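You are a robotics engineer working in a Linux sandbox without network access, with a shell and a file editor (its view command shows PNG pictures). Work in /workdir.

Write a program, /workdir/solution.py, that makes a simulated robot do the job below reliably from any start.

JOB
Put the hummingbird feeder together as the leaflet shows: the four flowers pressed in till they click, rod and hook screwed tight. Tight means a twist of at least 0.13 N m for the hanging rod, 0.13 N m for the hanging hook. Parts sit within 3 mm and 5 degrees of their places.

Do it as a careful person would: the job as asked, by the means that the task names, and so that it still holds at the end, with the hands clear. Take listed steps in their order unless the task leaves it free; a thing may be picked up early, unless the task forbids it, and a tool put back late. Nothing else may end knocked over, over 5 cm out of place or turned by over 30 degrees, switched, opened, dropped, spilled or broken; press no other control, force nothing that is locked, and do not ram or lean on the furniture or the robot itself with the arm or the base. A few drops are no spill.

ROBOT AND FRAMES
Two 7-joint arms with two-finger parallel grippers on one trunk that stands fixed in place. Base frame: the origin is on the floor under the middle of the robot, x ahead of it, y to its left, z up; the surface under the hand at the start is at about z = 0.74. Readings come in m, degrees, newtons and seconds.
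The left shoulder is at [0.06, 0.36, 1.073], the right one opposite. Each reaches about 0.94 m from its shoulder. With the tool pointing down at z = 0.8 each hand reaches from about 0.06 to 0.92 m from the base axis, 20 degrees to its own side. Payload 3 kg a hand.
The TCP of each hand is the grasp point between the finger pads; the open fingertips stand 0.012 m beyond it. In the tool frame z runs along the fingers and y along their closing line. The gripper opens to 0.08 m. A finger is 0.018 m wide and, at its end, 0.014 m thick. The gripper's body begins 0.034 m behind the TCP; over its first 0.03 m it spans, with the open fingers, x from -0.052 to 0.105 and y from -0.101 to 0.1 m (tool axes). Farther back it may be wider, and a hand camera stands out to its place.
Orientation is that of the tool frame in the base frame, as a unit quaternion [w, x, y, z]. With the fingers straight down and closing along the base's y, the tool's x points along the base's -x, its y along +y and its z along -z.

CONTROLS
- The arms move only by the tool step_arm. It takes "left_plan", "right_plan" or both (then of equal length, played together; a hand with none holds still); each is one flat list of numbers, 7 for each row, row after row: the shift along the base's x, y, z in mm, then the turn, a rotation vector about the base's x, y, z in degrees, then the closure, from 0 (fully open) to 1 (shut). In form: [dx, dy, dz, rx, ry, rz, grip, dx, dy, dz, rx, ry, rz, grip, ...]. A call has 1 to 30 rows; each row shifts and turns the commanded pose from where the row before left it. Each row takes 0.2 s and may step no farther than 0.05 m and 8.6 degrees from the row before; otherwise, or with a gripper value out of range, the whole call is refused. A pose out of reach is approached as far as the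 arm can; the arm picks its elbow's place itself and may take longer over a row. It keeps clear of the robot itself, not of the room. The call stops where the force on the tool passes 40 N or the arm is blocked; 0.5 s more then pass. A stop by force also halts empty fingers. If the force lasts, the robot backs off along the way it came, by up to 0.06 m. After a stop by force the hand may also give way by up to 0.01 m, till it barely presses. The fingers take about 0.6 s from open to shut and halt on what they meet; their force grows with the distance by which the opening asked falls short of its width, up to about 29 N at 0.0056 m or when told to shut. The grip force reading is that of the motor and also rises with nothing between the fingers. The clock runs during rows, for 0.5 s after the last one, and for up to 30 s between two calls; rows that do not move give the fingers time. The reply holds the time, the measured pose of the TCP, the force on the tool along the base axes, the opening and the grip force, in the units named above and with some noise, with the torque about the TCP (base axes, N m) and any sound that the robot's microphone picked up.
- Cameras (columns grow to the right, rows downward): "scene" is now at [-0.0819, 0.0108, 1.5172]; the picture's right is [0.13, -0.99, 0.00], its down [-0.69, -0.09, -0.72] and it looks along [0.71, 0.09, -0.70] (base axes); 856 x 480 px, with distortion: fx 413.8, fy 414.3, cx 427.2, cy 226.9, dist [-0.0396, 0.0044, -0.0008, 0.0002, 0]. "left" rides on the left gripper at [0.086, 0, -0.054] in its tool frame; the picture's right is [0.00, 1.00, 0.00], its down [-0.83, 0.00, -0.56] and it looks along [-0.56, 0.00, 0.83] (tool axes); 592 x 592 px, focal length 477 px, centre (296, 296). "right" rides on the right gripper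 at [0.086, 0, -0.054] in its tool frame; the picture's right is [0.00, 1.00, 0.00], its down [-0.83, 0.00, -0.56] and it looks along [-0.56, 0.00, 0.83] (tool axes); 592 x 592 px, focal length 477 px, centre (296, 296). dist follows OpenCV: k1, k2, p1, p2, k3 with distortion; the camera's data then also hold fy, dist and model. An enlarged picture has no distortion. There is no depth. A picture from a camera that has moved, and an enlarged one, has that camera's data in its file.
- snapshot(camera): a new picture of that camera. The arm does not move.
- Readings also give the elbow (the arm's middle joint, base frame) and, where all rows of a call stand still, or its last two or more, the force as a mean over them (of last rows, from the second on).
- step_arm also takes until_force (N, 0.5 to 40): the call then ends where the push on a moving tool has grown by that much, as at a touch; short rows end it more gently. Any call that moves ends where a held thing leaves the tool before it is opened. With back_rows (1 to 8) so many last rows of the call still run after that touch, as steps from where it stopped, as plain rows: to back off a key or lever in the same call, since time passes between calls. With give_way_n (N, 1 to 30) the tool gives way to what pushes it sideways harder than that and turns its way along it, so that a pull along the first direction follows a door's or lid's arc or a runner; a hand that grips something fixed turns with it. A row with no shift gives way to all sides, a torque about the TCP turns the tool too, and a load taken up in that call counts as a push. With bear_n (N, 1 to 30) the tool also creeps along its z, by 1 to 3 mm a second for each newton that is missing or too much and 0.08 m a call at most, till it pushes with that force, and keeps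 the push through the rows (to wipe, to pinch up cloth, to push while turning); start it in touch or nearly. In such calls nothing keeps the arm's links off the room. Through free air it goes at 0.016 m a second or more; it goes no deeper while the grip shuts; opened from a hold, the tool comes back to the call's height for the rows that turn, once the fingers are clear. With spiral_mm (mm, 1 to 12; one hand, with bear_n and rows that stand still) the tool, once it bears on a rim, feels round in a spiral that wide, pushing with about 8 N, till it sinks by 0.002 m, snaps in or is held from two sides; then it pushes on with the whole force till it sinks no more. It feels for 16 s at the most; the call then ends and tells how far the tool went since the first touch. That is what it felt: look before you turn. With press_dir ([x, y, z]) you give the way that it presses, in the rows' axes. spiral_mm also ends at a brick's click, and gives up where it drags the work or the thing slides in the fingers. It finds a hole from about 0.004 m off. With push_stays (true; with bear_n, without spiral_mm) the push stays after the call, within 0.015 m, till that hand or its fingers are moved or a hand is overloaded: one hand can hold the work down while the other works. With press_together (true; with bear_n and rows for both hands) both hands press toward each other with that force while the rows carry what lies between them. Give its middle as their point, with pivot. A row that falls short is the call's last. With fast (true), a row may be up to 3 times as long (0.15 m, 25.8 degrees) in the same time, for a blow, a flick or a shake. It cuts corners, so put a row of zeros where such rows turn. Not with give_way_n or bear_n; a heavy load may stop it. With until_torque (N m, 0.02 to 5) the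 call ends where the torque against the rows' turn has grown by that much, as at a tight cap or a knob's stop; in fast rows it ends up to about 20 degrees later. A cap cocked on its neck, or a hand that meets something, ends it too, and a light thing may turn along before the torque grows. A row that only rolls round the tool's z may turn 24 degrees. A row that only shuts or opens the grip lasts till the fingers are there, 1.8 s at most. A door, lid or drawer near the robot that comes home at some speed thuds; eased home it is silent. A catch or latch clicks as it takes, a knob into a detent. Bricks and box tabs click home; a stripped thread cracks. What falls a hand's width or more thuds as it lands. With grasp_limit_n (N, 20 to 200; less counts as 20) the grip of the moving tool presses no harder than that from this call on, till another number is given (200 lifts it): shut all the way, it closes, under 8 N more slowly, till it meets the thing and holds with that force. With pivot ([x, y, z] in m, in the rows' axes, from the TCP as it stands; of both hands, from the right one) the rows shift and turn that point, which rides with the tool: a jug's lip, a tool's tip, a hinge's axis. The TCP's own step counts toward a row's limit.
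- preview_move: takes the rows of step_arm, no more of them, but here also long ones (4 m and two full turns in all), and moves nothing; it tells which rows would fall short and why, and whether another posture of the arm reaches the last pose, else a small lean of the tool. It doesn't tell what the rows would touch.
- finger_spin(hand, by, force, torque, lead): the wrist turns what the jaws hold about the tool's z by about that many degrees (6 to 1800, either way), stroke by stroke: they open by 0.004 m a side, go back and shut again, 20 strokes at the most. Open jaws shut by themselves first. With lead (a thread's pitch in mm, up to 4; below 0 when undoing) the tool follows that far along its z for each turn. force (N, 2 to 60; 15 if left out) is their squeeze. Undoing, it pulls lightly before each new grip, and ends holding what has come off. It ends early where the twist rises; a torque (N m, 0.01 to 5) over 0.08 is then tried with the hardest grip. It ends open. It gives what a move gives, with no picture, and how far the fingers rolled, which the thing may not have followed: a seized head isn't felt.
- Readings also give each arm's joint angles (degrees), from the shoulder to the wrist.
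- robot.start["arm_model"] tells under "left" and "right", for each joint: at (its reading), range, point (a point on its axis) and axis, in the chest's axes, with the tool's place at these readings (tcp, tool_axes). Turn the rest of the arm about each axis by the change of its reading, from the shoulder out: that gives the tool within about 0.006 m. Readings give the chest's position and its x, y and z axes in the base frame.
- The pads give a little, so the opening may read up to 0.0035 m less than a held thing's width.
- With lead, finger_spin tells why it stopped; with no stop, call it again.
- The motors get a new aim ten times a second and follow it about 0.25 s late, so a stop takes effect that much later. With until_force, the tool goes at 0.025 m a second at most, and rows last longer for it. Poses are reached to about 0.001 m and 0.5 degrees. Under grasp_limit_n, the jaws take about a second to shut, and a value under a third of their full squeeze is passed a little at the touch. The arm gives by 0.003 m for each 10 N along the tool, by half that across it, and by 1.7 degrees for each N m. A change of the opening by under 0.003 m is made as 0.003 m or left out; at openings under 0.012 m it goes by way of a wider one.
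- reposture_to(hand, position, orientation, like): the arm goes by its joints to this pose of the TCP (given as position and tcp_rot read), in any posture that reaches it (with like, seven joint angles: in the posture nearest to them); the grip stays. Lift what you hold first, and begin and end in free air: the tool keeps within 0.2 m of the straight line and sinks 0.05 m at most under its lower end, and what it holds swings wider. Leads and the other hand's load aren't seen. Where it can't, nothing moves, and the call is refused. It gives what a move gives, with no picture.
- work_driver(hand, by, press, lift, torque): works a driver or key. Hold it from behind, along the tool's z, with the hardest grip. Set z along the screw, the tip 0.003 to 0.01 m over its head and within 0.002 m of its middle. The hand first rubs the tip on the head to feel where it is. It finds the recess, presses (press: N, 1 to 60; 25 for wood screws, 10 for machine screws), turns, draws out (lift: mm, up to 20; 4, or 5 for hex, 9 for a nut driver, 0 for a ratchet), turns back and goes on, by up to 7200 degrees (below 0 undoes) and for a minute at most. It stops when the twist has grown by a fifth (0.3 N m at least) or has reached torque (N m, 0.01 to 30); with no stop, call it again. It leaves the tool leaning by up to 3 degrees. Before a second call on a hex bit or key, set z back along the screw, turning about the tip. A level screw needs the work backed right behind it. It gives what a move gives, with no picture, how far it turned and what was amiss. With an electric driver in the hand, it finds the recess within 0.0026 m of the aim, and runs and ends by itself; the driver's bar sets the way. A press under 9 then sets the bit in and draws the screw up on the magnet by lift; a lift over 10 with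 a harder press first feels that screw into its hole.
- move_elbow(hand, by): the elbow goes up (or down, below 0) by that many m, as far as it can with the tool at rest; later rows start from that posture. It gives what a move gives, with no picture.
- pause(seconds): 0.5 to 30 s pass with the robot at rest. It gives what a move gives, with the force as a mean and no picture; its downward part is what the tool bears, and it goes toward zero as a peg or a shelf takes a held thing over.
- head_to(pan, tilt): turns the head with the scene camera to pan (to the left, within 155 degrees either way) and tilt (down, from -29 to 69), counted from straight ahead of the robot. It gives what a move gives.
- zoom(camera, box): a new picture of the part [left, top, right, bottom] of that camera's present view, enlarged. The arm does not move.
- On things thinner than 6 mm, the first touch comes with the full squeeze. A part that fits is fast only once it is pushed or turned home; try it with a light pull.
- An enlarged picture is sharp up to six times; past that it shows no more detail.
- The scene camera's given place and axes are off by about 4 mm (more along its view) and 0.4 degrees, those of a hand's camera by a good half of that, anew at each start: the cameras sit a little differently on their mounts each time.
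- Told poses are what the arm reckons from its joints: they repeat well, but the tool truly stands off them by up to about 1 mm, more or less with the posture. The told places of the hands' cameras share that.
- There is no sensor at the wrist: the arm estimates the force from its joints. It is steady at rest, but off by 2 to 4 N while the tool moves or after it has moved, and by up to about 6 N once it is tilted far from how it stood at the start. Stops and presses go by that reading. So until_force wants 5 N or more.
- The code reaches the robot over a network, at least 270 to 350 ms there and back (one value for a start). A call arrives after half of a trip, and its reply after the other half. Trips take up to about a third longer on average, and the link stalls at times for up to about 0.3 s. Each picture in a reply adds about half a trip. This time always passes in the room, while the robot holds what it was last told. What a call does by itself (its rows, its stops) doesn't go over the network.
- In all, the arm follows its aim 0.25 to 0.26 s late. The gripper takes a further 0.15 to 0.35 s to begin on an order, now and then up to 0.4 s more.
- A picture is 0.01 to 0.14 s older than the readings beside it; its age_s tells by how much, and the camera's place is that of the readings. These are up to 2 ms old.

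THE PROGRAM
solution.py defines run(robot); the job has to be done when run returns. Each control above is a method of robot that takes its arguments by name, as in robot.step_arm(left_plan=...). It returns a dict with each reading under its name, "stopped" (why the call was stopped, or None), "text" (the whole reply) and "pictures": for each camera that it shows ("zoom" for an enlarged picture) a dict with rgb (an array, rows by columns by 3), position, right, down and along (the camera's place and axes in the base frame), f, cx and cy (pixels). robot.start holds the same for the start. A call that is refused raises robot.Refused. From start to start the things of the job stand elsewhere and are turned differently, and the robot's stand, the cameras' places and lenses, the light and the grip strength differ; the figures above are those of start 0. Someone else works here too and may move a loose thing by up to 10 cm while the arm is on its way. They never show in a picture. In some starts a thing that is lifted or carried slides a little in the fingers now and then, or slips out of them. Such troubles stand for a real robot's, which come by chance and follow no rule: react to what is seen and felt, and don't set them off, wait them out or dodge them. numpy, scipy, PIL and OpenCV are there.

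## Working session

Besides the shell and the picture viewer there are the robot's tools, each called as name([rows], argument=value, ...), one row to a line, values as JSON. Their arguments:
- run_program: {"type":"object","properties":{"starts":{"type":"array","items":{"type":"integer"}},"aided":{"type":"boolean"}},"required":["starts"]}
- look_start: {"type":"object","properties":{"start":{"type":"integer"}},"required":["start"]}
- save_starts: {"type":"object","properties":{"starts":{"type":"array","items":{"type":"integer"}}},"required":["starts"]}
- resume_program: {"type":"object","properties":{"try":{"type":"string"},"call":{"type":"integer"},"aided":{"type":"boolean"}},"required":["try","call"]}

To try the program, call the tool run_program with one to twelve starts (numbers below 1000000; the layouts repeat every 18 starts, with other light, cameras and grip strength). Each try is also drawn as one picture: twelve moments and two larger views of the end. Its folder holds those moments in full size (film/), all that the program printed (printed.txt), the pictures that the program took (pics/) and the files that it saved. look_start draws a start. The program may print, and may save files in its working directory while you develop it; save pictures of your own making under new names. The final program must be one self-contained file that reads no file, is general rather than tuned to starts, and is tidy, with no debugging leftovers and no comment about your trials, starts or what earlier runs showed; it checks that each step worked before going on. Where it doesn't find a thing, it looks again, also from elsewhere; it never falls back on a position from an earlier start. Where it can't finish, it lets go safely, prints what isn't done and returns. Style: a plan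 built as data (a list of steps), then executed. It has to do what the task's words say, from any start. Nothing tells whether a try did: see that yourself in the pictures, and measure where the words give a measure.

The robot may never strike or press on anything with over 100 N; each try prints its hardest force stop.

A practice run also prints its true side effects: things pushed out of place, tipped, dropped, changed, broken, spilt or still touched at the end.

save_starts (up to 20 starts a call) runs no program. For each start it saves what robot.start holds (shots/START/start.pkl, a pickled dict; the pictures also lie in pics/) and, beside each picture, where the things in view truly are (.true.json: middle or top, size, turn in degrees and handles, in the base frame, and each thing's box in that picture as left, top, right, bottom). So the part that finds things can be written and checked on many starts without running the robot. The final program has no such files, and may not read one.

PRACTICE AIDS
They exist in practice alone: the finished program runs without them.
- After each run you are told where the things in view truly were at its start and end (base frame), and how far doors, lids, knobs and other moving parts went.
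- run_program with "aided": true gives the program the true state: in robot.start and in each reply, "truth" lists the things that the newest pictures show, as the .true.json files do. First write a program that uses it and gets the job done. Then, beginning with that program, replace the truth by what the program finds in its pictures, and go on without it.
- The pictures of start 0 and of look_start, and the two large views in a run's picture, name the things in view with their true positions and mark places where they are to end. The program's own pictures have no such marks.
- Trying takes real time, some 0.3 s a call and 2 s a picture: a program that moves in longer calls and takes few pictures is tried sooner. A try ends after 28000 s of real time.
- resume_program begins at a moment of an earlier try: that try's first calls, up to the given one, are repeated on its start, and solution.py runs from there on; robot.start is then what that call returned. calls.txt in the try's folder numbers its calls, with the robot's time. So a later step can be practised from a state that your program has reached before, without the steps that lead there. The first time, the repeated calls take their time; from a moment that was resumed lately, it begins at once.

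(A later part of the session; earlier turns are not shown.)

```bash
cd /workdir; head -c 14000 runs/027_start1/printed.txt
```

```text
[   2    0.0] ===== 0 set the dish out
[   2    0.0] survey 
[   3    3.9]   travel left -> [601.0, 433.3, 1114.9] t0 az130 q[-3, -2, -5, 114, 0, 68, -58]
[   4    6.5]   travel right -> [601.6, 126.7, 1114.5] t0 az-130 q[37, 35, 8, 61, -4, 84, -6]
[   8    6.5]  overlook  -> (array([0.73, 0.28]), [True, True])
[   8    6.5]  find_feeder  -> (False, [])
[   8    6.5]  add cover -> [653.8, 334.4, 740.0] t0.0 h79
[   8    6.5]  add dish -> [784.6, 117.6, 740.0] t0.0 h0
[   9   13.1]   travel right -> [601.3, -254.2, 1115.5] t0 az-130 q[13, -1, -2, 113, 0, 68, -39]
[  10   15.9]   travel left -> [601.9, 54.0, 1115.0] t0 az130 q[22, 12, 8, 97, -2, 72, -19]
[  12   15.9]  overlook  -> (array([ 0.73, -0.1 ]), [True, True])
[  12   15.9]  find_feeder  -> (False, [])
[  12   15.9]  add board -> [732.7, -134.7, 740.0] t0.0 h-90
[  14   15.9]  add rod -> [766.4, -134.4, 746.3] t0.1 h-6
[  16   15.9]  add flower -> [636.6, -119.7, 741.2] t0.6 h81
[  18   15.9]  add flower -> [825.2, -258.9, 740.5] t1.0 h-99
[  20   15.9]  add hook -> [670.7, -218.8, 746.1] t0.2 h-43
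[  22   15.9]  add flower -> [675.2, 39.2, 758.4] t122.2 h34
[  24   15.9]  add flower -> [634.5, -168.6, 741.0] t42.4 h65
[  28   15.9]  add moat -> [766.6, -72.4, 746.5] t0.4 h-121
[  28   15.9] pickup  -> left mount hold0 cost 1.9 [784.6, 117.6, 740.0] t0.0 h0
[  30   37.3] travel left -> [784.5, 118.1, 837.7] t0 az-134 q[19, 56, -1, 67, 1, 57, 63]
[  31   37.3] sight left dish 0.89 moved(tool) [-0.6, -2.6, -0.1] 0.2deg [786.9, 116.1, 740.1] t0.2 h1
[  35   44.9] take dish -> 13.3
[  39   55.2] travel left -> [552.3, 139.6, 800.9] t0 az90 q[14, 27, 10, 128, -10, 26, -59]
[  40   56.8]   ~ step_arm left {'until_force': 6} stopped in row 2 (left hand): the force on the tool changed by as much as was asked; the commanded pose now lies on the row's line, as far along as the tool got F [-0.8, 0.5, -1.9] at [552.5, 139.4, 792.6]
[  43   59.8] sight left dish 0.87 moved(tool) [0.6, 0.3, 0.1] 0.0deg [552.3, 140.6, 739.9] t0.0 h1
[  45   62.4]    TRUTH nectar dish [552.0, 140.0, 772.0] yaw 136.0 tilt 0
Done: set the dish out
[  45   62.4] ===== 1 put the cover on the dish
[  45   62.4]  pickup  -> left mount hold0 cost 1.3 [653.8, 334.4, 740.0] t0.0 h79
[  49   70.1]  travel left -> [670.8, 335.0, 817.1] t20 az-176 q[3, 41, -1, 94, 3, 65, 4]
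[  50   70.1]  sight left cover 0.95 moved(tool) [-1.6, -0.8, 0.0] 0.1deg [655.3, 333.7, 739.4] t0.1 h79
[  54   78.4]  take cover -> 28.2
[  56   81.1]  sight left cover 0.96 moved(tool) [0.2, -0.2, 0.1] 0.3deg [655.6, 334.2, 789.3] t0.1 h79
[  57   84.0]     ~ step_arm left {} heard: thud | stopped in row 4 (left hand): the held thing left the tool; the commanded pose is now the measured one F [-1.1, 0.7, -1.6] at [654.7, 334.2, 934.1]
put the cover on the dish: the cover slipped out of the left hand
[  57   84.0] recover 
[  57   84.0] survey 
[  59   88.3]   travel left -> [601.3, 433.3, 1114.5] t0 az130 q[-7, -2, -1, 114, 0, 67, -58]
[  60   91.1]   travel right -> [601.3, 126.8, 1115.1] t0 az-130 q[38, 35, 7, 62, -4, 83, -6]
[  62   91.1]  overlook  -> (array([0.73, 0.28]), [True, True])
[  62   91.1]  find_feeder  -> (True, '[551.5, 140.3, 739.9] t0.0 h-1')
[  62   91.1]  add cover -> [652.3, 333.1, 740.0] t0.0 h76
[  63   96.4]   travel right -> [601.7, -253.7, 1114.9] t0 az-130 q[13, -1, -2, 113, 0, 68, -39]
[  64   99.2]   travel left -> [601.9, 54.1, 1114.8] t0 az130 q[22, 12, 8, 97, -2, 72, -20]
[  66   99.2]  overlook  -> (array([ 0.73, -0.1 ]), [True, True])
[  66   99.2]  find_feeder  -> (True, '[551.2, 139.7, 739.9] t0.0 h-1')
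[  66   99.2]  add board -> [732.4, -135.1, 740.0] t0.0 h-90
[  68   99.2]  add rod -> [766.2, -134.7, 746.1] t0.2 h3
[  70   99.2]  add flower -> [636.5, -120.0, 741.2] t0.5 h81
[  72   99.2]  add flower -> [825.0, -259.3, 740.2] t0.9 h21
[  74   99.2]  add hook -> [670.6, -219.1, 745.8] t0.3 h-43
[  76   99.2]  add flower -> [675.1, 38.7, 758.3] t122.2 h123
[  78   99.2]  add flower -> [634.4, -168.9, 741.0] t42.4 h65
[  82   99.2]  add moat -> [766.5, -72.7, 746.1] t0.5 h-120
[  82   99.2]  pickup  -> left mount hold0 cost 1.3 [652.3, 333.1, 740.0] t0.0 h76
[  84  119.0]  travel left -> [669.9, 333.8, 816.9] t20 az-179 q[2, 41, 0, 94, 1, 65, 2]
[  85  119.0]  sight left cover 0.96 moved(tool) [-0.9, -0.1, -0.2] 0.4deg [653.2, 333.0, 739.8] t0.4 h75
[  89  127.2]  take cover -> 27.9
[  91  129.9]  sight left cover 0.95 moved(tool) [-0.5, -0.1, 0.5] 0.5deg [653.7, 333.1, 789.1] t0.1 h75
[  92  132.8]     ~ step_arm left {} heard: thud | stopped in row 4 (left hand): the held thing left the tool; the commanded pose is now the measured one F [0.6, -0.5, -1.2] at [653.4, 333.2, 926.1]
put the cover on the dish: the cover slipped out of the left hand
[  92  132.8] recover 
[  92  132.8] survey 
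[  94  137.1]   travel left -> [601.2, 433.4, 1114.9] t0 az130 q[-8, -2, 0, 114, 0, 68, -58]
[  95  139.8]   travel right -> [601.3, 127.5, 1114.5] t0 az-130 q[38, 35, 7, 61, -4, 84, -6]
[  97  139.8]  overlook  -> (array([0.73, 0.28]), [True, True])
[  97  139.8]  find_feeder  -> (True, '[551.8, 140.8, 739.9] t0.0 h0')
[  97  139.8]  add cover -> [648.8, 336.4, 740.0] t0.0 h71
[  98  145.2]   travel right -> [601.6, -253.7, 1115.1] t0 az-130 q[13, -1, -2, 113, 0, 68, -39]
[  99  147.3]   travel left -> [600.8, 53.1, 1114.8] t0 az130 q[23, 12, 7, 97, -2, 71, -19]
[ 101  147.3]  overlook  -> (array([ 0.73, -0.1 ]), [True, True])
[ 101  147.3]  find_feeder  -> (True, '[551.0, 140.8, 739.9] t0.0 h-2')
[ 101  147.3]  add board -> [732.3, -134.2, 740.0] t0.0 h-90
[ 103  147.3]  add rod -> [766.4, -133.6, 745.8] t0.1 h-2
[ 105  147.3]  add flower -> [636.5, -118.9, 740.6] t0.7 h21
[ 107  147.3]  add flower -> [825.4, -258.2, 739.9] t1.1 h21
[ 109  147.3]  add hook -> [670.8, -218.1, 745.3] t0.2 h-43
[ 111  147.3]  add flower -> [675.0, 39.9, 758.1] t122.3 h123
[ 113  147.3]  add flower -> [634.6, -167.9, 740.1] t42.2 h65
[ 117  147.3]  add moat -> [766.5, -71.6, 746.2] t0.4 h-117
[ 117  147.3]  pickup  -> left mount hold0 cost 1.3 [648.8, 336.4, 740.0] t0.0 h71
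[ 119  167.0]  travel left -> [665.9, 334.1, 817.8] t20 az176 q[3, 40, -1, 95, 0, 64, -2]
[ 120  167.0]  sight left cover 0.96 moved(tool) [-0.9, -0.4, 0.1] 0.3deg [649.5, 335.9, 739.6] t0.3 h71
[ 124  175.9]  take cover -> 28.2
[ 126  178.6]  sight left cover 0.95 moved(tool) [-0.1, -0.0, -0.0] 0.4deg [650.1, 336.1, 789.2] t0.2 h71
[ 129  186.4]  travel left -> [550.5, 141.2, 832.9] t21 az118 q[24, 28, 3, 116, -16, 55, -23]
[ 129  186.4]  lookout left -> cost 3.7
[ 130  189.4]  travel right -> [605.9, -74.9, 904.4] t26 az-75 q[9, 24, 15, 114, 30, 43, -105]
[ 132  189.4]  compare cover 0.78 0.49 part [550.5, 141.2, 803.3] t0.2 h13 by [-0.0, -0.0, 0.0] base [553.3, 137.3, 739.6] t0.1 h-2 by [2.3, -3.5, -0.3]
[ 136  193.9]  compare cover 0.79 0.50 part [553.6, 137.3, 803.0] t0.2 h13 by [0.0, -0.0, 0.0] base [553.4, 137.1, 739.4] t0.0 h-1 by [0.3, -0.7, -0.5]
[ 139  200.1]    ~ step_arm left {'until_force': 6} stopped in row 2 (left hand): the force on the tool changed by as much as was asked; the commanded pose now lies on the row's line, as far along as the tool got F [-1.9, -0.3, -3.1] at [553.2, 137.9, 814.3]
[ 140  202.1]    ~ step_arm left {'until_force': 6} stopped in row 3 (left hand): the force on the tool changed by as much as was asked; the commanded pose now lies on the row's line, as far along as the tool got F [-0.9, 0.3, -1.4] at [554.0, 137.0, 799.0]
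[ 140  202.1] insert  -> load [554.1, 136.7, 769.3] t0.4 h13 seat [553.5, 137.4, 767.9] t0.0 h13
[ 144  205.4] compare cover 0.66 0.10 part [553.9, 137.0, 767.5] t0.1 h13 by [0.5, -0.4, -0.4] base [552.8, 136.8, 739.4] t0.1 h-2 by [-0.7, -0.6, -0.5]
[ 146  208.9]    TRUTH nectar dish [554.0, 137.0, 772.0] yaw 136.0 tilt 0
[ 146  208.9]    TRUTH feeder cover [554.0, 137.0, 780.0] yaw -174.0 tilt 0
Done: put the cover on the dish
[ 146  208.9] ===== 2 press in flower 1
[ 146  208.9]  pickup  -> right mount hold0 cost 1.6 [825.4, -258.2, 739.9] t1.1 h21
[ 150  219.9]  travel right -> [823.7, -256.9, 815.0] t1 az172 q[9, 59, -1, 64, 1, 56, 16]
[ 151  219.9]  sight right flower 0.95 moved(tool) [-1.8, -1.8, -0.1] 0.6deg [826.8, -260.1, 740.1] t0.6 h22
[ 155  227.4]  take flower -> 14.6
[ 157  230.1]  sight right flower 0.95 moved(tool) [-0.8, -0.2, 0.7] 0.6deg [827.5, -261.3, 789.4] t0.0 h22
[ 157  230.1]   park left
[ 158  233.6]    travel left -> [449.3, 450.5, 1020.4] t0 az180 q[-9, -22, -4, 150, -2, 52, -11]
[ 161  241.5]  travel right -> [541.1, 187.1, 818.8] t1 az-78 q[41, 50, 9, 81, -8, 49, -50]
[ 161  241.5]  lookout right -> cost 2.9
[ 163  247.5]  travel left -> [689.5, 334.0, 923.0] t18 az45 q[-7, 31, 7, 96, 10, 67, -140]
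[ 165  247.5]  compare flower 0.65 0.66 part [540.8, 188.5, 792.9] t1.1 h132 by [-0.2, -0.0, 0.2] base [554.2, 137.8, 767.6] t0.2 h13 by [1.9, 0.3, -0.3]
[ 168  253.6]    ~ step_arm right {'until_force': 6} stopped in row 1 (right hand): the force on the tool changed by as much as was asked; the commanded pose now lies on the row's line, as far along as the tool got F [-0.1, 0.1, 2.2] at [543.0, 188.0, 804.7]
[ 169  254.9]    ~ step_arm right {'until_force': 6} stopped in row 1 (right hand): the force on the tool changed by as much as was asked; the commanded pose now lies on the row's line, as far along as the tool got F [0.2, 0.2, 1.8] at [543.2, 188.4, 804.7]
[ 172  256.4]  compare flower 0.67 0.65 part [543.0, 188.2, 792.3] t0.7 h132 by [0.2, -0.1, 0.1] base [553.6, 138.0, 767.5] t0.2 h12 by [-0.4, 0.1, -0.4]
[ 175  262.6]    ~ step_arm right {'until_force': 6} stopped in row 1 (right hand): the force on the tool changed by as much as was asked; the commanded pose now lies on the row's line, as far along as the tool got F [-0.3, 0.7, 1.5] at [543.5, 187.7, 804.7]
[ 176  264.0]    ~ step_arm right {'until_force': 6} stopped in row 1 (right hand): the force on the tool changed by as much as was asked; the commanded pose now lies on the row's line, as far along as the tool got F [0.3, 1.2, 1.1] at [543.6, 188.0, 804.7]
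[ 179  265.5]  compare flower 0.66 0.68 part [541.2, 188.6, 791.8] t0.9 h132 by [-0.4, 0.2, 0.1] base [553.3, 138.1, 767.5] t0.1 h9 by [-0.1, -0.1, -0.4]
[ 183  270.0]  compare flower 0.66 0.91 part [545.5, 189.0, 792.0] t0.6 h131 by [0.5, -0.9, 0.6] base [553.7, 137.0, 767.6] t0.0 h6 by [0.7, -1.7, -0.3]
[ 187  274.4]  compare flower 0.67 0.89 part [548.2, 189.4, 792.0] t0.2 h128 by [-0.0, -0.1, 0.0] base [553.7, 137.2, 767.7] t0.1 h5 by [0.2, -0.1, -0.2]
[ 190  280.8]    ~ step_arm right {'until_force': 6} stopped in row 3 (right hand): the force on the tool changed by as much as was asked; the commanded pose now lies on the row's line, as far along as the tool got F [1.0, -0.2, 1.3] at [550.9, 189.0, 796.0]
[ 190  280.8] insert  -> load [551.0, 189.1, 770.5] t0.2 h128 seat [548.7, 189.0, 769.8] t0.0 h128
[ 191  283.0]   ~ step_arm right {'until_force': 18} heard: snap | stopped in row 7 (right hand): the force on the tool changed by as much as was asked; the commanded pose now lies on the row's line, as far along as the too F [1.2, -0.4, 1.7] at [551.6, 190.1, 794.7]
[ 195  288.1]    TRUTH nectar dish [554.0, 138.0, 772.0] yaw 135.0 tilt 0
[ 195  288.1]    TRUTH feeder flower [678.0, 29.0, 753.0] yaw 14.0 tilt 122
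[ 195  288.1]    TRUTH feeder flower [638.0, -120.0, 751.0] yaw 171.0 tilt 0
[ 195  288.1]    TRUTH feeder flower [550.0, 189.0, 781.0] yaw -43.0 tilt 0
[ 195  288.1]    TRUTH feeder flower [641.0, -163.0, 751.0] yaw -82.0 tilt 42
Done: press in flower 1
[ 195  288.1] ===== 3 press in flower 2
[ 195  288.1]  pickup  -> right mount hold0 cost 1.3 [636.5, -118.9, 740.6] t0.7 h21
[ 198  295.3]  travel right -> [644.9, -121.6, 817.8] t10 az171 q[17, 38, 4, 101, 4, 49, 27]
[ 199  295.3]  sight right flower 0.94 moved(tool) [-1.0, -0.8, -0.3] 0.3deg [637.4, -119.9, 740.7] t0.5 h21
[ 203  303.2]  take flower -> 14.6
[ 205  305.9]  sight right flower 0.95 moved(tool) [-1.1, 0.0, 1.0] 0.5deg [638.0, -120.6, 789.4] t1.0 h21
[ 208  312.4]  travel right -> [557.9, 84.2, 821.5] t10 az-100 q[39, 43, 5, 91, -13, 54, -29]
[ 208  312.4]  lookout right -> cost 3.2
[ 209  314.5]  travel left -> [612.7, 284.3, 922.9] t18 az75 q[-4, 15, 8, 122, 21, 48, -116]
[ 211  314.5]  compare flower 0.74 0.82 part [558.2, 84.6, 792.7] t0.8 h119 by [-0.0, -0.6, 0.4] base [553.6, 137.2, 767.9] t0.2 h4 by [-0.1, -0.1, -0.0]
[ 214  320.8]    ~ step_arm right {'until_force': 6} stopped in row 3 (right hand): the force on the tool changed by as much as was asked; the commanded pose now lies on the row's line, as far along as the tool got F [2.0, 0.1, 2.9] at [557.2, 85.1, 799.5]
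[ 214  320.8] insert  -> load [557.4, 85.7, 770.5] t0.1 h119 seat [557.0, 85.4, 769.8] t0.0 h119
[ 215  322.8]   ~ step_arm right {'until_force': 18} heard: snap | stopped in row 5 (right hand): the force on the tool changed by as much as was asked; the commanded pose now lies on the row's line, as far along as the too F [1.6, 0.3, 2.4] at [557.7, 85.8, 798.2]
[ 219  328.2]    TRUTH nectar dish [554.0, 138.0, 772.0] yaw 135.0 tilt 0
[ 219  328.2]    TRUTH feeder flower [678.0, 29.0, 753.0] yaw 14.0 tilt 122
[ 219  328.2]    TRUTH feeder flower [557.0, 86.0, 781.0] yaw -152.0 tilt 0
[ 219  328.2]    TRUTH feeder flower [551.0, 190.0, 781.0] yaw -43.0 tilt 0
[ 219  328.2]    TRUTH feeder flower [641.0, -163.0, 751.0] yaw -82.0 tilt 42
Done: press in flower 2
[ 219  328.2] ===== 4 press in flower 3
[ 219  328.2]   meeting left flower -> cost 2.3
[ 219  328.2]   meeting right flower -> cost 1.7
[ 219  328.2]   meeting left flower -> cost 1.9
[ 219  328.2]   meeting left flower -> cost 1.9
[ 219  328.2]   meeting right flower -> cost 2.5
[ 219  328.2]   meeting right flower -> cost 2.2
[ 219  328.2]  pickup  -> right pass hold1 cost 5.3 [675.0, 39.9, 758.1] t122.3 h123
[ 223  339.4]  travel right -> [673.6, 51.2, 814.0] t8 az-83 q[33, 55, 4, 72, -11, 58, -55]
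[ 224  339.4]  sight right flower 0.75 moved(tool) [1.5, -1.7, -0.5] 0.
```

```bash
cd /workdir; cat dev/x12.py dev/x13.py; cat runs/022_start1/printed.txt | cut -c1-260 | head -70; export OMP_NUM_THREADS=1 OPENBLAS_NUM_THREADS=1; time python3 dev/t2.py
```

```text
def shot(h,name):
    v=h.look(); pickle.dump(dict(rgb=v.rgb,f=v.f,cx=v.centre[0]+.5,cy=v.centre[1]+.5,tool=h.pose,mount=h.mount,opening=h.opening,hand=h.name,truth=h.link.state['truth']),open(f'{name}.pkl','wb'))
def run(robot):
    L,l,r=setup(robot)
    print(l.calibrate(),r.calibrate())
    for h in (l,r): shot(h,'pads_'+h.name)
    r.move(pose([.45,-.42,1.0],DOWN))
    t=truth(L,'cover')[0] if truth(L,'cover') else tr(L,'cover')[0]
    l.jaws(.06)
    for _ in range(4):
        C=pose(t['centre'][:2]+[TABLE],turn(UP,t['yaw']))
        l.move(pose(place(C)+[0,0,.12],DOWN)); C=see(l,COVER,C,'cover',STANDING)
        t=tr(L,'cover')[0]
        if norm(place(C)[:2]-t['centre'][:2])>.003: continue
        G=pose(place(C)+[0,0,.0265],DOWN); l.move(shifted(G,UP*.02)); l.move(G,until_force=8)
        l.jaws(0); l.step(UP*.085)
        if l.opening>.01: break
        l.jaws(.06); t=tr(L,'cover')[0]
    W=np.array([.57,.16,TABLE]); l.move(pose(W+[0,0,.11],DOWN)); l.move(pose(W+[0,0,.033],DOWN)); l.step(-UP*.012,until_force=6); l.jaws(.08); l.step(UP*.05)
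    for h,yaws in ((l,(-150,-60,30,100)),(r,(-60,30,120,200))):
        for yaw in yaws:
            for z in (.06,.13):
                T=pose(W+[0,0,z],down(yaw))
                if z==.06 and yaw==yaws[0]: goto(h,shifted(T,UP*.08))
                h.move(T); shot(h,f'cal_{h.name}_{yaw}_{z}')
        h.step(UP*.08); goto(h,pose([.45,.45 if h is l else -.42,1.0],DOWN))
    # how close may the hands work
    for az,tilt in ((128,42),(100,42),(160,42),(128,35)):
        s,co=np.sin(np.radians(tilt)),np.cos(np.radians(tilt)); o=turn(UP,az)@X; z=-s*o-co*UP; x=co*o-s*UP; R=np.c_[x,np.cross(z,x),z]
        T=pose([*(W+o*.048)[:2],.792],R); print('helper',az,tilt,l.arm.posture(place(T),R))
        goto(l,shifted(T,o*.05+UP*.1)); l.move(T)
        for zz in (.889,.965):
            goto(r,pose([*W[:2],zz+.05],down(az))); r.move(pose([*W[:2],zz],down(az))); print(zz,'at',place(r.pose),r.read('joint angles'))
            for sg in (1,-1):
                rep=L.call('preview_move',right_plan=[0,0,0,0,0,sg*8.,0]*14); print(sg,[x[:330] for x in rep['text'].split('\n') if not x.startswith(('left_','right_','chest','head','clock'))],[k for k in rep if k not in robot.start])
        r.step(UP*.06); r.move(pose([.5,-.1,1.02],down(az))); l.step(o*.05+UP*.1)
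def yaws(L): 
    t=tr(L,'rod')+truth(L,'dish'); return [a['centre'] for a in t], (t[0]['yaw']-t[1]['yaw'])%360 if len(t)>1 else None
def extra(rep): return [x[:300] for x in rep['text'].split('\n') if not x.startswith(('left_','right_','chest','head','clock'))]
def run(robot):
    L,l,r,S=restore(robot,'/workdir/runs/013_start1/F.pkl'); r.aim=r.pose; l.aim=l.pose
    def back(y0):
        r.aim=r.pose; r.jaws(.05); r.step(UP*.003)
        yaw=np.degrees(np.arctan2(*(axes(r.pose)@-X)[1::-1])); r.step(0*X,UP*((y0-yaw+90)%360-90))
        c=np.array(tr(L,'rod')[0]['centre'][:2]); r.settle(pose([*c,.792+.0965],down(y0))); return c
    def series(n,deg,**kw):
        v=[]
        for i in range(n):
            rep=r.rows([(0*X,-UP*deg/2)]*2,**kw); v.append(r.read('wrist_torque')[2])
            if extra(rep): print(extra(rep))
        return np.round(np.mean(v[3:]),3),np.round(np.std(v[3:]),2),np.array(v),r.read('force')
    back(150); print('air',series(18,4))
    for B in (8,18,30):
        back(150); r.jaws(0); r.rows([STILL]*4,bear_n=B,push_stays=True)
        print(B,series(18,4,bear_n=B,push_stays=True),yaws(L))
    c=back(150)
    for az,tilt in ((128,42),):
        cy=truth(L,'cover')[0]['yaw']; sp=(cy+45-83)%90+83; print('spot',sp)
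        s,co=np.sin(np.radians(tilt)),np.cos(np.radians(tilt)); o=turn(UP,az)@X; z=-s*o-co*UP; x=co*o-s*UP; R=np.c_[x,np.cross(z,x),z]
        T=pose([*(c+(turn(UP,sp)@X)[:2]*.048),.799],R)
        l.jaws(0); goto(l,shifted(T,o*.1+UP*.1)); print(extra(l.move(shifted(T,UP*.01)))); l.step(-UP*.03,until_force=5)
        P('bear',l.rows([STILL]*4,bear_n=25,push_stays=True,press_dir=[0,0,-1]),l)
        for lim in (20,200):
            back(150); r.jaws(0,lim); print('helper',lim,series(16,3),yaws(L))
        r.jaws(.05)
        for zz in (.889,.965):
            print(extra(r.move(pose([*c,zz],down(az)))))
            for sg in (1,-1):
                rep=L.call('preview_move',right_plan=[0,0,0,0,0,sg*8.,0]*14); print(zz,sg,extra(rep),[k for k in rep if k not in robot.start])
        for sg in (1,-1):
            r.move(pose([*c,.965],down(az)))
            rep=r.rows([(0*X,sg*UP*8)]*14+[STILL]*2); print(sg,extra(rep),rep['stopped'],[k for k in rep if k not in robot.start],r.read('joint angles'),difference(r.pose,pose([*c,.965],down(az))))
["right joints allow a turn about the tool's z of: [240.0, -120.0]"]
["right joints allow a turn about the tool's z of: [240.0, -130.0]"]
["right joints allow a turn about the tool's z of: [230.0, -130.0]"]
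["right joints allow a turn about the tool's z of: [230.0, -140.0]"]
["right joints allow a turn about the tool's z of: [230.0, -140.0]"]
["right joints allow a turn about the tool's z of: [220.0, -140.0]"]
["right joints allow a turn about the tool's z of: [220.0, -150.0]"]
["right joints allow a turn about the tool's z of: [210.0, -150.0]"]
["right joints allow a turn about the tool's z of: [210.0, -160.0]"]
["right joints allow a turn about the tool's z of: [210.0, -160.0]"]
["right joints allow a turn about the tool's z of: [200.0, -160.0]"]
["right joints allow a turn about the tool's z of: [200.0, -170.0]"]
["right joints allow a turn about the tool's z of: [190.0, -170.0]"]
["right joints allow a turn about the tool's z of: [190.0, -180.0]"]
["right joints allow a turn about the tool's z of: [190.0, -180.0]"]
["right joints allow a turn about the tool's z of: [180.0, -180.0]"]
["right joints allow a turn about the tool's z of: [180.0, -190.0]"]
["right joints allow a turn about the tool's z of: [170.0, -190.0]"]
air (np.float64(0.064), np.float64(0.06), array([-0.01,  0.11,  0.01,  0.07,  0.13, -0.01,  0.06,  0.02,  0.2 , -0.05,  0.05,  0.13,  0.06,  0.06,  0.05,  0.15,  0.03,  0.01]), array([ 0.9, -1. , 11.5]))
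["right joints allow a turn about the tool's z of: [240.0, -130.0]"]
["right joints allow a turn about the tool's z of: [240.0, -130.0]"]
["right joints allow a turn about the tool's z of: [230.0, -130.0]"]
["right joints allow a turn about the tool's z of: [230.0, -140.0]"]
["right joints allow a turn about the tool's z of: [220.0, -140.0]"]
["right joints allow a turn about the tool's z of: [220.0, -150.0]"]
["right joints allow a turn about the tool's z of: [220.0, -150.0]"]
["right joints allow a turn about the tool's z of: [210.0, -150.0]"]
["right joints allow a turn about the tool's z of: [210.0, -160.0]"]
["right joints allow a turn about the tool's z of: [200.0, -160.0]"]
["right joints allow a turn about the tool's z of: [200.0, -170.0]"]
["right joints allow a turn about the tool's z of: [200.0, -170.0]"]
["right joints allow a turn about the tool's z of: [190.0, -170.0]"]
["right joints allow a turn about the tool's z of: [190.0, -180.0]"]
["right joints allow a turn about the tool's z of: [180.0, -180.0]"]
["right joints allow a turn about the tool's z of: [180.0, -180.0]"]
["right joints allow a turn about the tool's z of: [180.0, -190.0]"]
["right joints allow a turn about the tool's z of: [170.0, -190.0]"]
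8 (np.float64(0.123), np.float64(0.09), array([-0.06,  0.16,  0.14,  0.3 ,  0.2 ,  0.09,  0.23,  0.04,  0.16,  0.13, -0.02,  0.14,  0.12,  0.26,  0.03, -0.01,  0.11,  0.06]), array([2.5, 0.7, 7.6])) ([[0.591, 0.124, 0.856], [0.591, 0.124, 0.772]], 291.0)
["right joints allow a turn about the tool's z of: [240.0, -130.0]"]
["right joints allow a turn about the tool's z of: [240.0, -130.0]"]
["right joints allow a turn about the tool's z of: [230.0, -130.0]"]
["right joints allow a turn about the tool's z of: [230.0, -140.0]"]
["right joints allow a turn about the tool's z of: [220.0, -140.0]"]
["right joints allow a turn about the tool's z of: [220.0, -150.0]"]
["right joints allow a turn about the tool's z of: [220.0, -150.0]"]
["right joints allow a turn about the tool's z of: [210.0, -150.0]"]
["right joints allow a turn about the tool's z of: [210.0, -160.0]"]
["right joints allow a turn about the tool's z of: [200.0, -160.0]"]
["right joints allow a turn about the tool's z of: [200.0, -170.0]"]
["right joints allow a turn about the tool's z of: [200.0, -170.0]"]
["right joints allow a turn about the tool's z of: [190.0, -170.0]"]
["right joints allow a turn about the tool's z of: [190.0, -180.0]"]
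["right joints allow a turn about the tool's z of: [180.0, -180.0]"]
["right joints allow a turn about the tool's z of: [180.0, -190.0]"]
["right joints allow a turn about the tool's z of: [180.0, -190.0]"]
["right joints allow a turn about the tool's z of: [170.0, -190.0]"]
18 (np.float64(0.245), np.float64(0.12), array([0.32, 0.17, 0.15, 0.24, 0.5 , 0.32, 0.3 , 0.19, 0.29, 0.11, 0.34, 0.33, 0.06, 0.22, 0.4 , 0.16, 0.15, 0.07]), array([ 1.6, -0.1, 18.6])) ([[0.592, 0.124, 0.856], [0.592, 0.124, 0.772]], 287.0)
["right joints allow a turn about the tool's z of: [240.0, -130.0]"]
["right joints allow a turn about the tool's z of: [240.0, -130.0]"]
["right joints allow a turn about the tool's z of: [230.0, -130.0]"]
["right joints allow a turn about the tool's z of: [230.0, -140.0]"]
["right joints allow a turn about the tool's z of: [220.0, -140.0]"]
["right joints allow a turn about the tool's z of: [220.0, -150.0]"]
["right joints allow a turn about the tool's z of: [220.0, -150.0]"]
["right joints allow a turn about the tool's z of: [210.0, -150.0]"]
["right joints allow a turn about the tool's z of: [210.0, -160.0]"]
["right joints allow a turn about the tool's z of: [200.0, -160.0]"]
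["right joints allow a turn about the tool's z of: [200.0, -170.0]"]
["right joints allow a turn about the tool's z of: [190.0, -170.0]"]
["right joints allow a turn about the tool's z of: [190.0, -170.0]"]
[-164.  -99. -164.    6. -164.  -33. -209.] [164.  99. 164. 174. 164. 179. 119.]
worker right
   30 | -36 default  -48 best   -9 w 40 [-39, 73, 65, 97, -38, 75, -113] | -43 default  -28 best   13 w 40 [-38, 76, 64, 91, -32, 80, -117]
   50 | -36 default  -31 best    9 w 60 [-48, 69, 64, 109, -34, 58, -100] | -43 default  -12 best   34 w 40 [-51, 80, 69, 105, -38, 66, -99]
   70 | -36 default  -30 best   18 w 40 [-58, 72, 66, 121, -45, 45, -78] | -43 default   -2 best   34 w 40 [-55, 67, 62, 121, -25, 41, -93]
   90 | -36 default  -30 best   40 w 20 [-62, 69, 62, 131, -55, 27, -54] | -43 default   -4 best   47 w 20 [-63, 69, 61, 132, -42, 22, -68]
  110 | -36 default  -31 best  -30 w 20 [52, 29, -35, 135, 101, 41, -138] | -43 default   -8 best   -6 w 20 [47, 28, -33, 136, 106, 47, -146]
  130 | -36 default  -40 best  -37 w 20 [15, 24, 8, 134, 125, 16, -151] | -43 default  -16 best   -5 w  0 [-5, 25, 24, 135, 135, 20, -168]
  150 | -36 default  -63 best   15 w-20 [-46, 46, 55, 136, -142, 22, 100] | -43 default  -49 best   22 w-20 [-52, 51, 59, 139, -156, 28, 106]
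  170 | -36 default   -2 best   -2 w 60 [99, 51, -56, 135, 140, 18, -84] | -43 default   27 best   27 w 20 [111, 67, -62, 138, 149, 27, -76]
worker left
  -30 | -36 default  -23 best   10 w-20 [0, 84, 65, 61, -35, 77, -104] | -43 default    7 best   24 w-20 [1, 90, 72, 53, -36, 84, -105]
  -50 | -36 default  -11 best   18 w-20 [-12, 80, 64, 84, -36, 55, -84] | -43 default    9 best   39 w  0 [-15, 87, 70, 82, -37, 59, -86]
  -70 | -36 default    8 best   40 w 20 [-23, 87, 70, 97, -59, 44, -53] | -43 default   13 best   47 w 20 [-25, 89, 70, 98, -53, 40, -60]
  -90 | -36 default    8 best   40 w 20 [-18, 70, 56, 108, -59, 18, -27] | -43 default   12 best   12 w  0 [5, 48, 38, 110, 55, 12, -115]
 -110 | -36 default   40 best   40 w 20 [0, 15, 0, 110, 0, 65, -45] | -43 default   -6 best    0 w  0 [52, 39, -8, 109, 114, 22, -130]
 -130 | -36 default   40 best   40 w 20 [0, 15, 0, 110, 0, 65, -45] | -43 default  -26 best   47 w 20 [-25, 81, 66, 114, -135, 37, 67]
 -150 | -36 default   40 best   40 w 20 [0, 15, 0, 110, 0, 65, -45] | -43 default   21 best   21 w  0 [98, 60, -46, 104, 134, 8, -81]
 -170 | -36 default   40 best   40 w 20 [0, 15, 0, 110, 0, 65, -45] | -43 default   47 best   47 w 20 [0, 15, 0, 110, 0, 65, -45]
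real	0m5.163s
user	0m4.939s
sys	0m0.082s
```

```bash
cd /workdir; cat dev/x10.py dev/x11.py; cat runs/020_start1/printed.txt | cut -c1-220 | tail -60
```

```text
def yaws(L,a='rod',b='dish'): 
    t=tr(L,a)+truth(L,b); return [(a['name'][-4:],a['centre'],a['yaw'],a['tilt']) for a in t], (t[0]['yaw']-t[1]['yaw'])%360 if len(t)>1 else None
def run(robot):
    L,l,r,S=restore(robot,'/workdir/runs/017_start1/H.pkl'); Rd=pose([.592,.122,.792]); M=pose([.767,-.073,.748])
    r.move(pose(place(M)+[0,0,.04],down(90))); r.move(pose(place(M)+[0,0,.0175],down(90)),until_force=8); P('grip',r.jaws(0),r); g=inverse(r.pose)@M
    P('lift',r.step(UP*.03,pace=.005),r); P('lift',r.step(UP*.19),r)
    print(g); g2=inverse(r.pose)@see(r,MOAT,r.pose@g,'held',(2,2,2,3,3,.1)); print(g2)
    top=place(Rd)+UP*.129
    E=pose(top+UP*.03,axes(M)); r.move(E@inverse(g)); keep(r.look(),'over'); r.settle(shifted(E,-UP*.026)@inverse(g))
    P('down',r.step(-UP*.045,until_force=5,pace=.003),r); print('foot',place(r.pose@g)-top)
    if (place(r.pose@g)-top)[2]>-.03:
        P('spiral',r.rows([STILL]*2,bear_n=8,spiral_mm=3),r); print('foot',place(r.pose@g)-top)
    r.jaws(.08); r.step(UP*.06); print(yaws(L,'moat','rod')); see(r,MOAT,pose(top-UP*.035),'moat',(3,3,2,.3,.3,.1))
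    r.jaws(.04)
    for _ in range(4):
        t=tr(L,'hook')[0]; H=pose(t['centre'][:2]+[.748],turn(UP,t['yaw'])); yaw=(t['yaw']+30)%180-30
        r.move(pose([.62,-.1,1.0],down(40))); r.move(pose(place(H)+[0,0,.12],down(yaw+60)))
        v=r.look(carry(H,HOOK.middle),.045); f=max((fit(HOOK,H@pose(R=turn(UP,a)),[v],(5,5,.3,.3,.3,30)) for a in (0,90,180,270)),key=lambda f:f.score); H=f.pose; keep(v,'hook',[(HOOK,H)]); print(H,f.score)
        if f.score>.4: break
    hy=np.degrees(np.arctan2(H[1,0],H[0,0])); yaw=(hy+30)%180-30
    r.move(pose(place(H)+[0,0,.085],down(yaw))); r.move(pose(place(H)+[0,0,.0535],down(yaw)),until_force=8); P('grip',r.jaws(0),r); g=inverse(r.pose)@H
    P('lift',r.step(UP*.22),r); print(g); g2=inverse(r.pose)@see(r,HOOK,r.pose@g,'held',(2,2,2,3,3,3)); print(g2); print(yaws(L,'hook'))
    yaw0=190; T=pose(top+UP*.025+UP*.0535,down(yaw0)); r.step(0*X,UP*(yaw0-yaw)); r.move(T); print(r.read('joint angles'))
    r.settle(shifted(T,top+UP*.004-place(T@g))); keep(r.look(),'over')
    P('down',r.step(-UP*.02,until_force=5,pace=.002),r); print('foot',place(r.pose@g)-top,yaws(L,'hook','rod'))
    if (place(r.pose@g)-top)[2]>-.003:
        P('spiral',r.rows([STILL]*2,bear_n=8,spiral_mm=3),r); print('foot',place(r.pose@g)-top,yaws(L,'hook','rod'))
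    save(L,l,r,'I',g=g,top=top)
    for i in range(3):
        P('turn',r.rows([(0*X,-UP*15)]*6,bear_n=7),r); print('foot',place(r.pose@g)-top,r.read('joint angles')[6],yaws(L,'hook','rod'))
    r.jaws(.05); keep(r.look(),'end'); print(yaws(L,'hook','rod'))
    save(L,l,r,'J',g=g,top=top)
def yaws(L,a='rod',b='dish'): 
    t=tr(L,a)+truth(L,b); return [(a['name'][-4:],a['centre'],a['yaw']) for a in t], (t[0]['yaw']-t[1]['yaw'])%360 if len(t)>1 else None
def poke(L,r,g,top,name):
    R=axes(r.aim)
    for k,o in enumerate([(0,0),(1.2,0),(-1.2,0),(0,1.2),(0,-1.2),(1.2,1.2),(-1.2,1.2),(1.2,-1.2),(-1.2,-1.2),(2.4,0),(-2.4,0)]):
        T=pose((0,0,0),R); T=shifted(T,top+UP*.003-place(T@g)+R@[o[0]*MM,o[1]*MM,0]); r.settle(T)
        r.step(-UP*.012,until_force=5,pace=.002); d=place(r.pose@g)-top
        print(name,o,d,[a['centre'] for a in tr(L,name)+truth(L,'rod')])
        if d[2]<-.003: return True
        r.step(UP*.003)
def run(robot):
    L,l,r,S=restore(robot,'/workdir/runs/017_start1/H.pkl'); Rd=pose([.592,.122,.792]); M=pose([.767,-.073,.748])
    r.jaws(.06); r.move(pose(place(M)+[0,0,.04],down(90))); r.move(pose(place(M)+[0,0,.02],down(90)),until_force=8); P('grip',r.jaws(0),r); g=inverse(r.pose)@M; g[1,3]=0
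    P('lift',r.step(UP*.03,pace=.005),r); P('lift',r.step(UP*.19),r)
    print(place(g),place(inverse(r.pose)@see(r,MOAT,r.pose@g,'held',(2,2,2,.3,.3,.1))))
    top=place(Rd)+UP*.129
    E=pose(top+UP*.03,axes(M)); r.move(E@inverse(g))
    assert poke(L,r,g,top,'moat')
    P('down',r.step(-UP*.035,until_force=8,pace=.003),r); print('foot',place(r.pose@g)-top)
    r.jaws(.07); r.step(UP*.06); print(yaws(L,'moat','rod')); see(r,MOAT,pose(top-UP*.035),'moat',(3,3,2,.3,.3,.1))
    r.jaws(.04)
    t=tr(L,'hook')[0]; H=pose(t['centre'][:2]+[.748],turn(UP,t['yaw'])); yaw=(t['yaw']+30)%180-30
    r.move(pose([.62,-.1,1.0],down(40))); r.move(pose(place(H)+[0,0,.12],down(yaw+60)))
    v=r.look(carry(H,HOOK.middle),.045); f=max((fit(HOOK,H@pose(R=turn(UP,a)),[v],(5,5,.3,.3,.3,30)) for a in (0,90,180,270)),key=lambda f:f.score); H=f.pose; print(place(H),f.score,t)
    hy=np.degrees(np.arctan2(H[1,0],H[0,0])); yaw=(hy+30)%180-30
    r.move(pose(place(H)+[0,0,.085],down(yaw))); r.move(pose(place(H)+[0,0,.0535],down(yaw)),until_force=8); P('grip',r.jaws(0),r); g=inverse(r.pose)@H; g[1,3]=0
    P('lift',r.step(UP*.22),r); print(place(g),place(inverse(r.pose)@see(r,HOOK,r.pose@g,'held',(2,2,2,.3,.3,3))))
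    top=np.array(tr(L,'rod')[0]['centre'][:2]+[.921])
    yaw0=190; T=pose(top+UP*.025+UP*.0535,down(yaw0)); r.step(0*X,UP*(yaw0-yaw)); r.move(T)
    assert poke(L,r,g,top,'hook')
    P('turn',r.rows([(0*X,-UP*15)]*17,bear_n=7),r); print(yaws(L,'hook','rod'))
    def regrip(lo):
        t=tr(L,'hook')[0]; yaw=(t['yaw']-lo)%180+lo; now=np.degrees(np.arctan2(*(axes(r.aim)@-X)[1::-1])); now=(now+110)%360-110
        assert t['centre'][2]>.9
        r.jaws(.045); d=yaw-now; n=int(abs(d)/23)+1; r.rows([(0*X,UP*d/n)]*n+[STILL]*2)
        r.move(pose([*t['centre'][:2],t['centre'][2]+.0235],down(yaw))); r.jaws(0); return t
    for i in range(16):
        t=regrip(60); d0=truth(L,'dish')[0]['yaw']
        rep=r.rows([(0*X,-UP*22.5)]*6,bear_n=7); y=yaws(L,'hook','dish'); print(i,r.read('wrist_torque')[2],r.read('force'),r.opening,r.read('joint angles')[6],y)
        if abs((y[0][1][2]-d0+180)%360-180)>15: break
    regrip(60); r.jaws(.045)
    c=np.array(truth(L,'dish')[0]['centre']); cy=truth(L,'cover')[0]['yaw']; az=(cy+45-100)%90+100; print('az',az,truth(L,'moat'))
    s,co=np.sin(np.radians(42)),np.cos(np.radians(42)); o=turn(UP,az)@X; z=-s*o-co*UP; x=co*o-s*UP; R=np.c_[x,np.cross(z,x),z]
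    T=pose([*(c+o*.048)[:2],.799],R)
    l.jaws(0); goto(l,shifted(T,o*.1+UP*.1)); l.move(shifted(T,UP*.01)); P('touch',l.step(-UP*.03,until_force=5),l)
    P('bear',l.rows([STILL]*4,bear_n=25,push_stays=True,press_dir=[0,0,-1]),l)
    save(L,l,r,'K')
    for i in range(12):
        regrip(60); a=r.read('wrist_torque')[2]; rep=r.rows([(0*X,-UP*2.)]*4); b=r.read('wrist_torque')[2]; op=r.opening; r.jaws(.03); c=r.read('wrist_torque')[2]
        print(i,a,b,c,'twist',round(b-c,2),op,[x for x in rep['text'].split('\n') if 'heard' in x],yaws(L,'hook','rod')[1],yaws(L)[1])
grip clock: 700.0 | position: [0.7673, -0.0744, 0.7657] | force: [1.6, 1.4, 3.6] | wrist_torque: [-0.18, 0.1, 0.1] | opening: 0.0493 | finger_force: 43.0
lift clock: 702.5 | position: [0.7668, -0.0744, 0.7949] | force: [0.5, 0.4, 0.6] | wrist_torque: [-0.18, 0.22, -0.05] | opening: 0.0493 | finger_force: 42.7
lift clock: 705.3 | position: [0.7671, -0.0747, 0.9849] | force: [1.6, 0.2, 0.8] | wrist_torque: [-0.12, 0.02, 0.02] | opening: 0.0484 | finger_force: 39.1
held [ 0.7675 -0.0713  0.9672] [-0.0024 -0.0078  1.    ] 0.76
[-0.0013  0.      0.0177] [-0.0033 -0.0001  0.0177]
moat (0, 0) [ 0.0002 -0.0019 -0.0118] [[0.592, 0.12, 0.922], [0.592, 0.121, 0.857]]
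down clock: 718.0 | position: [0.5916, 0.1194, 0.9033] | force: [1.5, 1.4, 0.1] | wrist_torque: [-0.15, 0.22, 0.05] | opening: 0.048 | finger_force: 38.0 | stopped in row 11 (right hand): the force on the tool changed by
foot [ 0.     -0.001  -0.0354]
([('moat', [0.592, 0.12, 0.898], -102.0), (' rod', [0.592, 0.121, 0.856], -48.0)], 306.0)
moat [0.5922 0.122  0.8859] [0.0024 0.0039 1.    ] 0.69
[ 0.6705 -0.2196  0.748 ] 0.870377325093089 {'name': 'hanging hook', 'centre': [0.671, -0.219, 0.778], 'size': [0.035, 0.022, 0.06], 'yaw': -44.0, 'tilt': 0, 'foot_top_z': [0.748, 0.808]}
grip clock: 744.0 | position: [0.6693, -0.2203, 0.8024] | force: [0.7, -0.4, 0.9] | wrist_torque: [-0.07, 0.04, 0.11] | opening: 0.0037 | finger_force: 43.2
lift clock: 746.9 | position: [0.669, -0.2209, 1.0221] | force: [1.5, 0.2, 1.1] | wrist_torque: [-0.16, 0.27, -0.13] | opening: 0.0037 | finger_force: 42.8
held [ 0.6697 -0.2196  0.9676] [-0.0097 -0.0094  0.9999] 0.87
[0.0001 0.     0.0544] [-0.0006 -0.0011  0.0545]
hook (0, 0) [-0.0007  0.0004 -0.0045] [[0.592, 0.121, 0.947], [0.592, 0.122, 0.856]]
turn clock: 766.5 | position: [0.5919, 0.1206, 0.97] | force: [2.2, -0.3, 5.5] | wrist_torque: [-0.12, 0.17, 0.07] | opening: 0.0037 | finger_force: 42.6
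([('hook', [0.592, 0.121, 0.946], 115.0), (' rod', [0.592, 0.121, 0.856], -48.0)], 163.0)
0 0.07 [0.  0.  5.9] 0.004 57.8 ([('hook', [0.591, 0.121, 0.946], -20.0), ('dish', [0.591, 0.121, 0.772], 24.0)], 316.0)
1 -0.14 [1.5 1.5 7.1] 0.004 15.9 ([('hook', [0.591, 0.121, 0.945], -155.0), ('dish', [0.591, 0.121, 0.772], 24.0)], 181.0)
2 -0.01 [2.1 0.4 6.4] 0.004 -25.7 ([('hook', [0.591, 0.121, 0.945], 70.0), ('dish', [0.591, 0.122, 0.772], 24.0)], 46.0)
3 0.0 [-0.5  0.7  5.3] 0.0034 101.4 ([('hook', [0.591, 0.122, 0.945], -65.0), ('dish', [0.591, 0.122, 0.772], 24.0)], 271.0)
4 -0.09 [1.1 0.3 6.1] 0.0037 60.6 ([('hook', [0.591, 0.121, 0.944], 160.0), ('dish', [0.591, 0.121, 0.772], 23.0)], 137.0)
5 -0.02 [1.2 0.5 5.6] 0.004 18.6 ([('hook', [0.591, 0.121, 0.944], 25.0), ('dish', [0.591, 0.121, 0.772], 23.0)], 2.0)
6 0.09 [0.8 1.9 5. ] 0.0034 -22.8 ([('hook', [0.591, 0.121, 0.944], -110.0), ('dish', [0.591, 0.121, 0.772], 23.0)], 227.0)
7 -0.07 [1.6 0.5 7.2] 0.0037 103.8 ([('hook', [0.591, 0.121, 0.943], 115.0), ('dish', [0.591, 0.121, 0.772], 23.0)], 92.0)
8 -0.03 [-0.9  1.   7.1] 0.0034 62.6 ([('hook', [0.592, 0.122, 0.943], -20.0), ('dish', [0.592, 0.122, 0.772], 22.0)], 318.0)
9 0.1 [-0.9 -1.4  8.3] 0.0034 19.9 ([('hook', [0.592, 0.123, 0.942], -155.0), ('dish', [0.592, 0.123, 0.772], 22.0)], 183.0)
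10 -0.09 [ 0.2 -0.9  5.9] 0.004 -22.6 ([('hook', [0.592, 0.123, 0.942], 71.0), ('dish', [0.592, 0.123, 0.772], 22.0)], 49.0)
11 -0.01 [ 0.2 -1.   6.1] 0.0043 103.9 ([('hook', [0.592, 0.123, 0.942], -64.0), ('dish', [0.592, 0.123, 0.772], 21.0)], 275.0)
12 0.01 [-2.7  0.   6.1] 0.0037 61.9 ([('hook', [0.592, 0.124, 0.941], 161.0), ('dish', [0.591, 0.124, 0.772], 21.0)], 140.0)
13 0.02 [1.2 2.9 5.3] 0.0037 19.9 ([('hook', [0.593, 0.126, 0.941], 25.0), ('dish', [0.593, 0.126, 0.772], 17.0)], 8.0)
14 0.11 [ 1.3 -0.4  7. ] 0.0037 -22.2 ([('hook', [0.595, 0.125, 0.941], -109.0), ('dish', [0.594, 0.124, 0.772], -94.0)], 345.0)
az 116.0 [{'name': 'ant moat', 'centre': [0.594, 0.125, 0.898], 'size': [0.05, 0.05, 0.025], 'yaw': 141.0, 'tilt': 0, 'foot_top_z': [0.886, 0.911]}]
touch clock: 1011.4 | position: [0.572, 0.1715, 0.7962] | force: [-1.1, -1.7, -0.1] | wrist_torque: [-0.02, 0.0, 0.25] | opening: 0.0 | finger_force: 31.5
bear clock: 1013.4 | position: [0.5712, 0.1705, 0.7919] | force: [-5.9, -1.8, 24.8] | wrist_torque: [-0.02, 0.23, -0.01] | opening: 0.0 | finger_force: 31.9
SAVED K clock 1013.4
0 0.1 0.13 -0.11 twist 0.24 0.004 [] 54.0 288.0
1 -0.01 0.01 0.02 twist -0.01 0.0034 [] 56.0 287.0
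2 0.02 0.02 -0.03 twist 0.05 0.0037 [] 56.0 287.0
3 -0.07 0.0 -0.12 twist 0.12 0.0034 [] 56.0 287.0
4 -0.09 -0.07 0.15 twist -0.22 0.0037 [] 56.0 287.0
5 0.12 0.12 0.01 twist 0.11 0.0034 [] 55.0 288.0
6 0.03 0.02 -0.13 twist 0.15 0.0034 [] 55.0 288.0
7 0.11 0.1 0.03 twist 0.07 0.0034 [] 55.0 288.0
8 0.11 0.11 0.1 twist 0.01 0.0037 [] 55.0 288.0
9 -0.02 -0.01 0.22 twist -0.23 0.0034 [] 55.0 288.0
10 0.16 0.15 0.0 twist 0.15 0.0037 [] 55.0 288.0
11 0.11 0.12 0.08 twist 0.04 0.0034 [] 55.0 288.0
```

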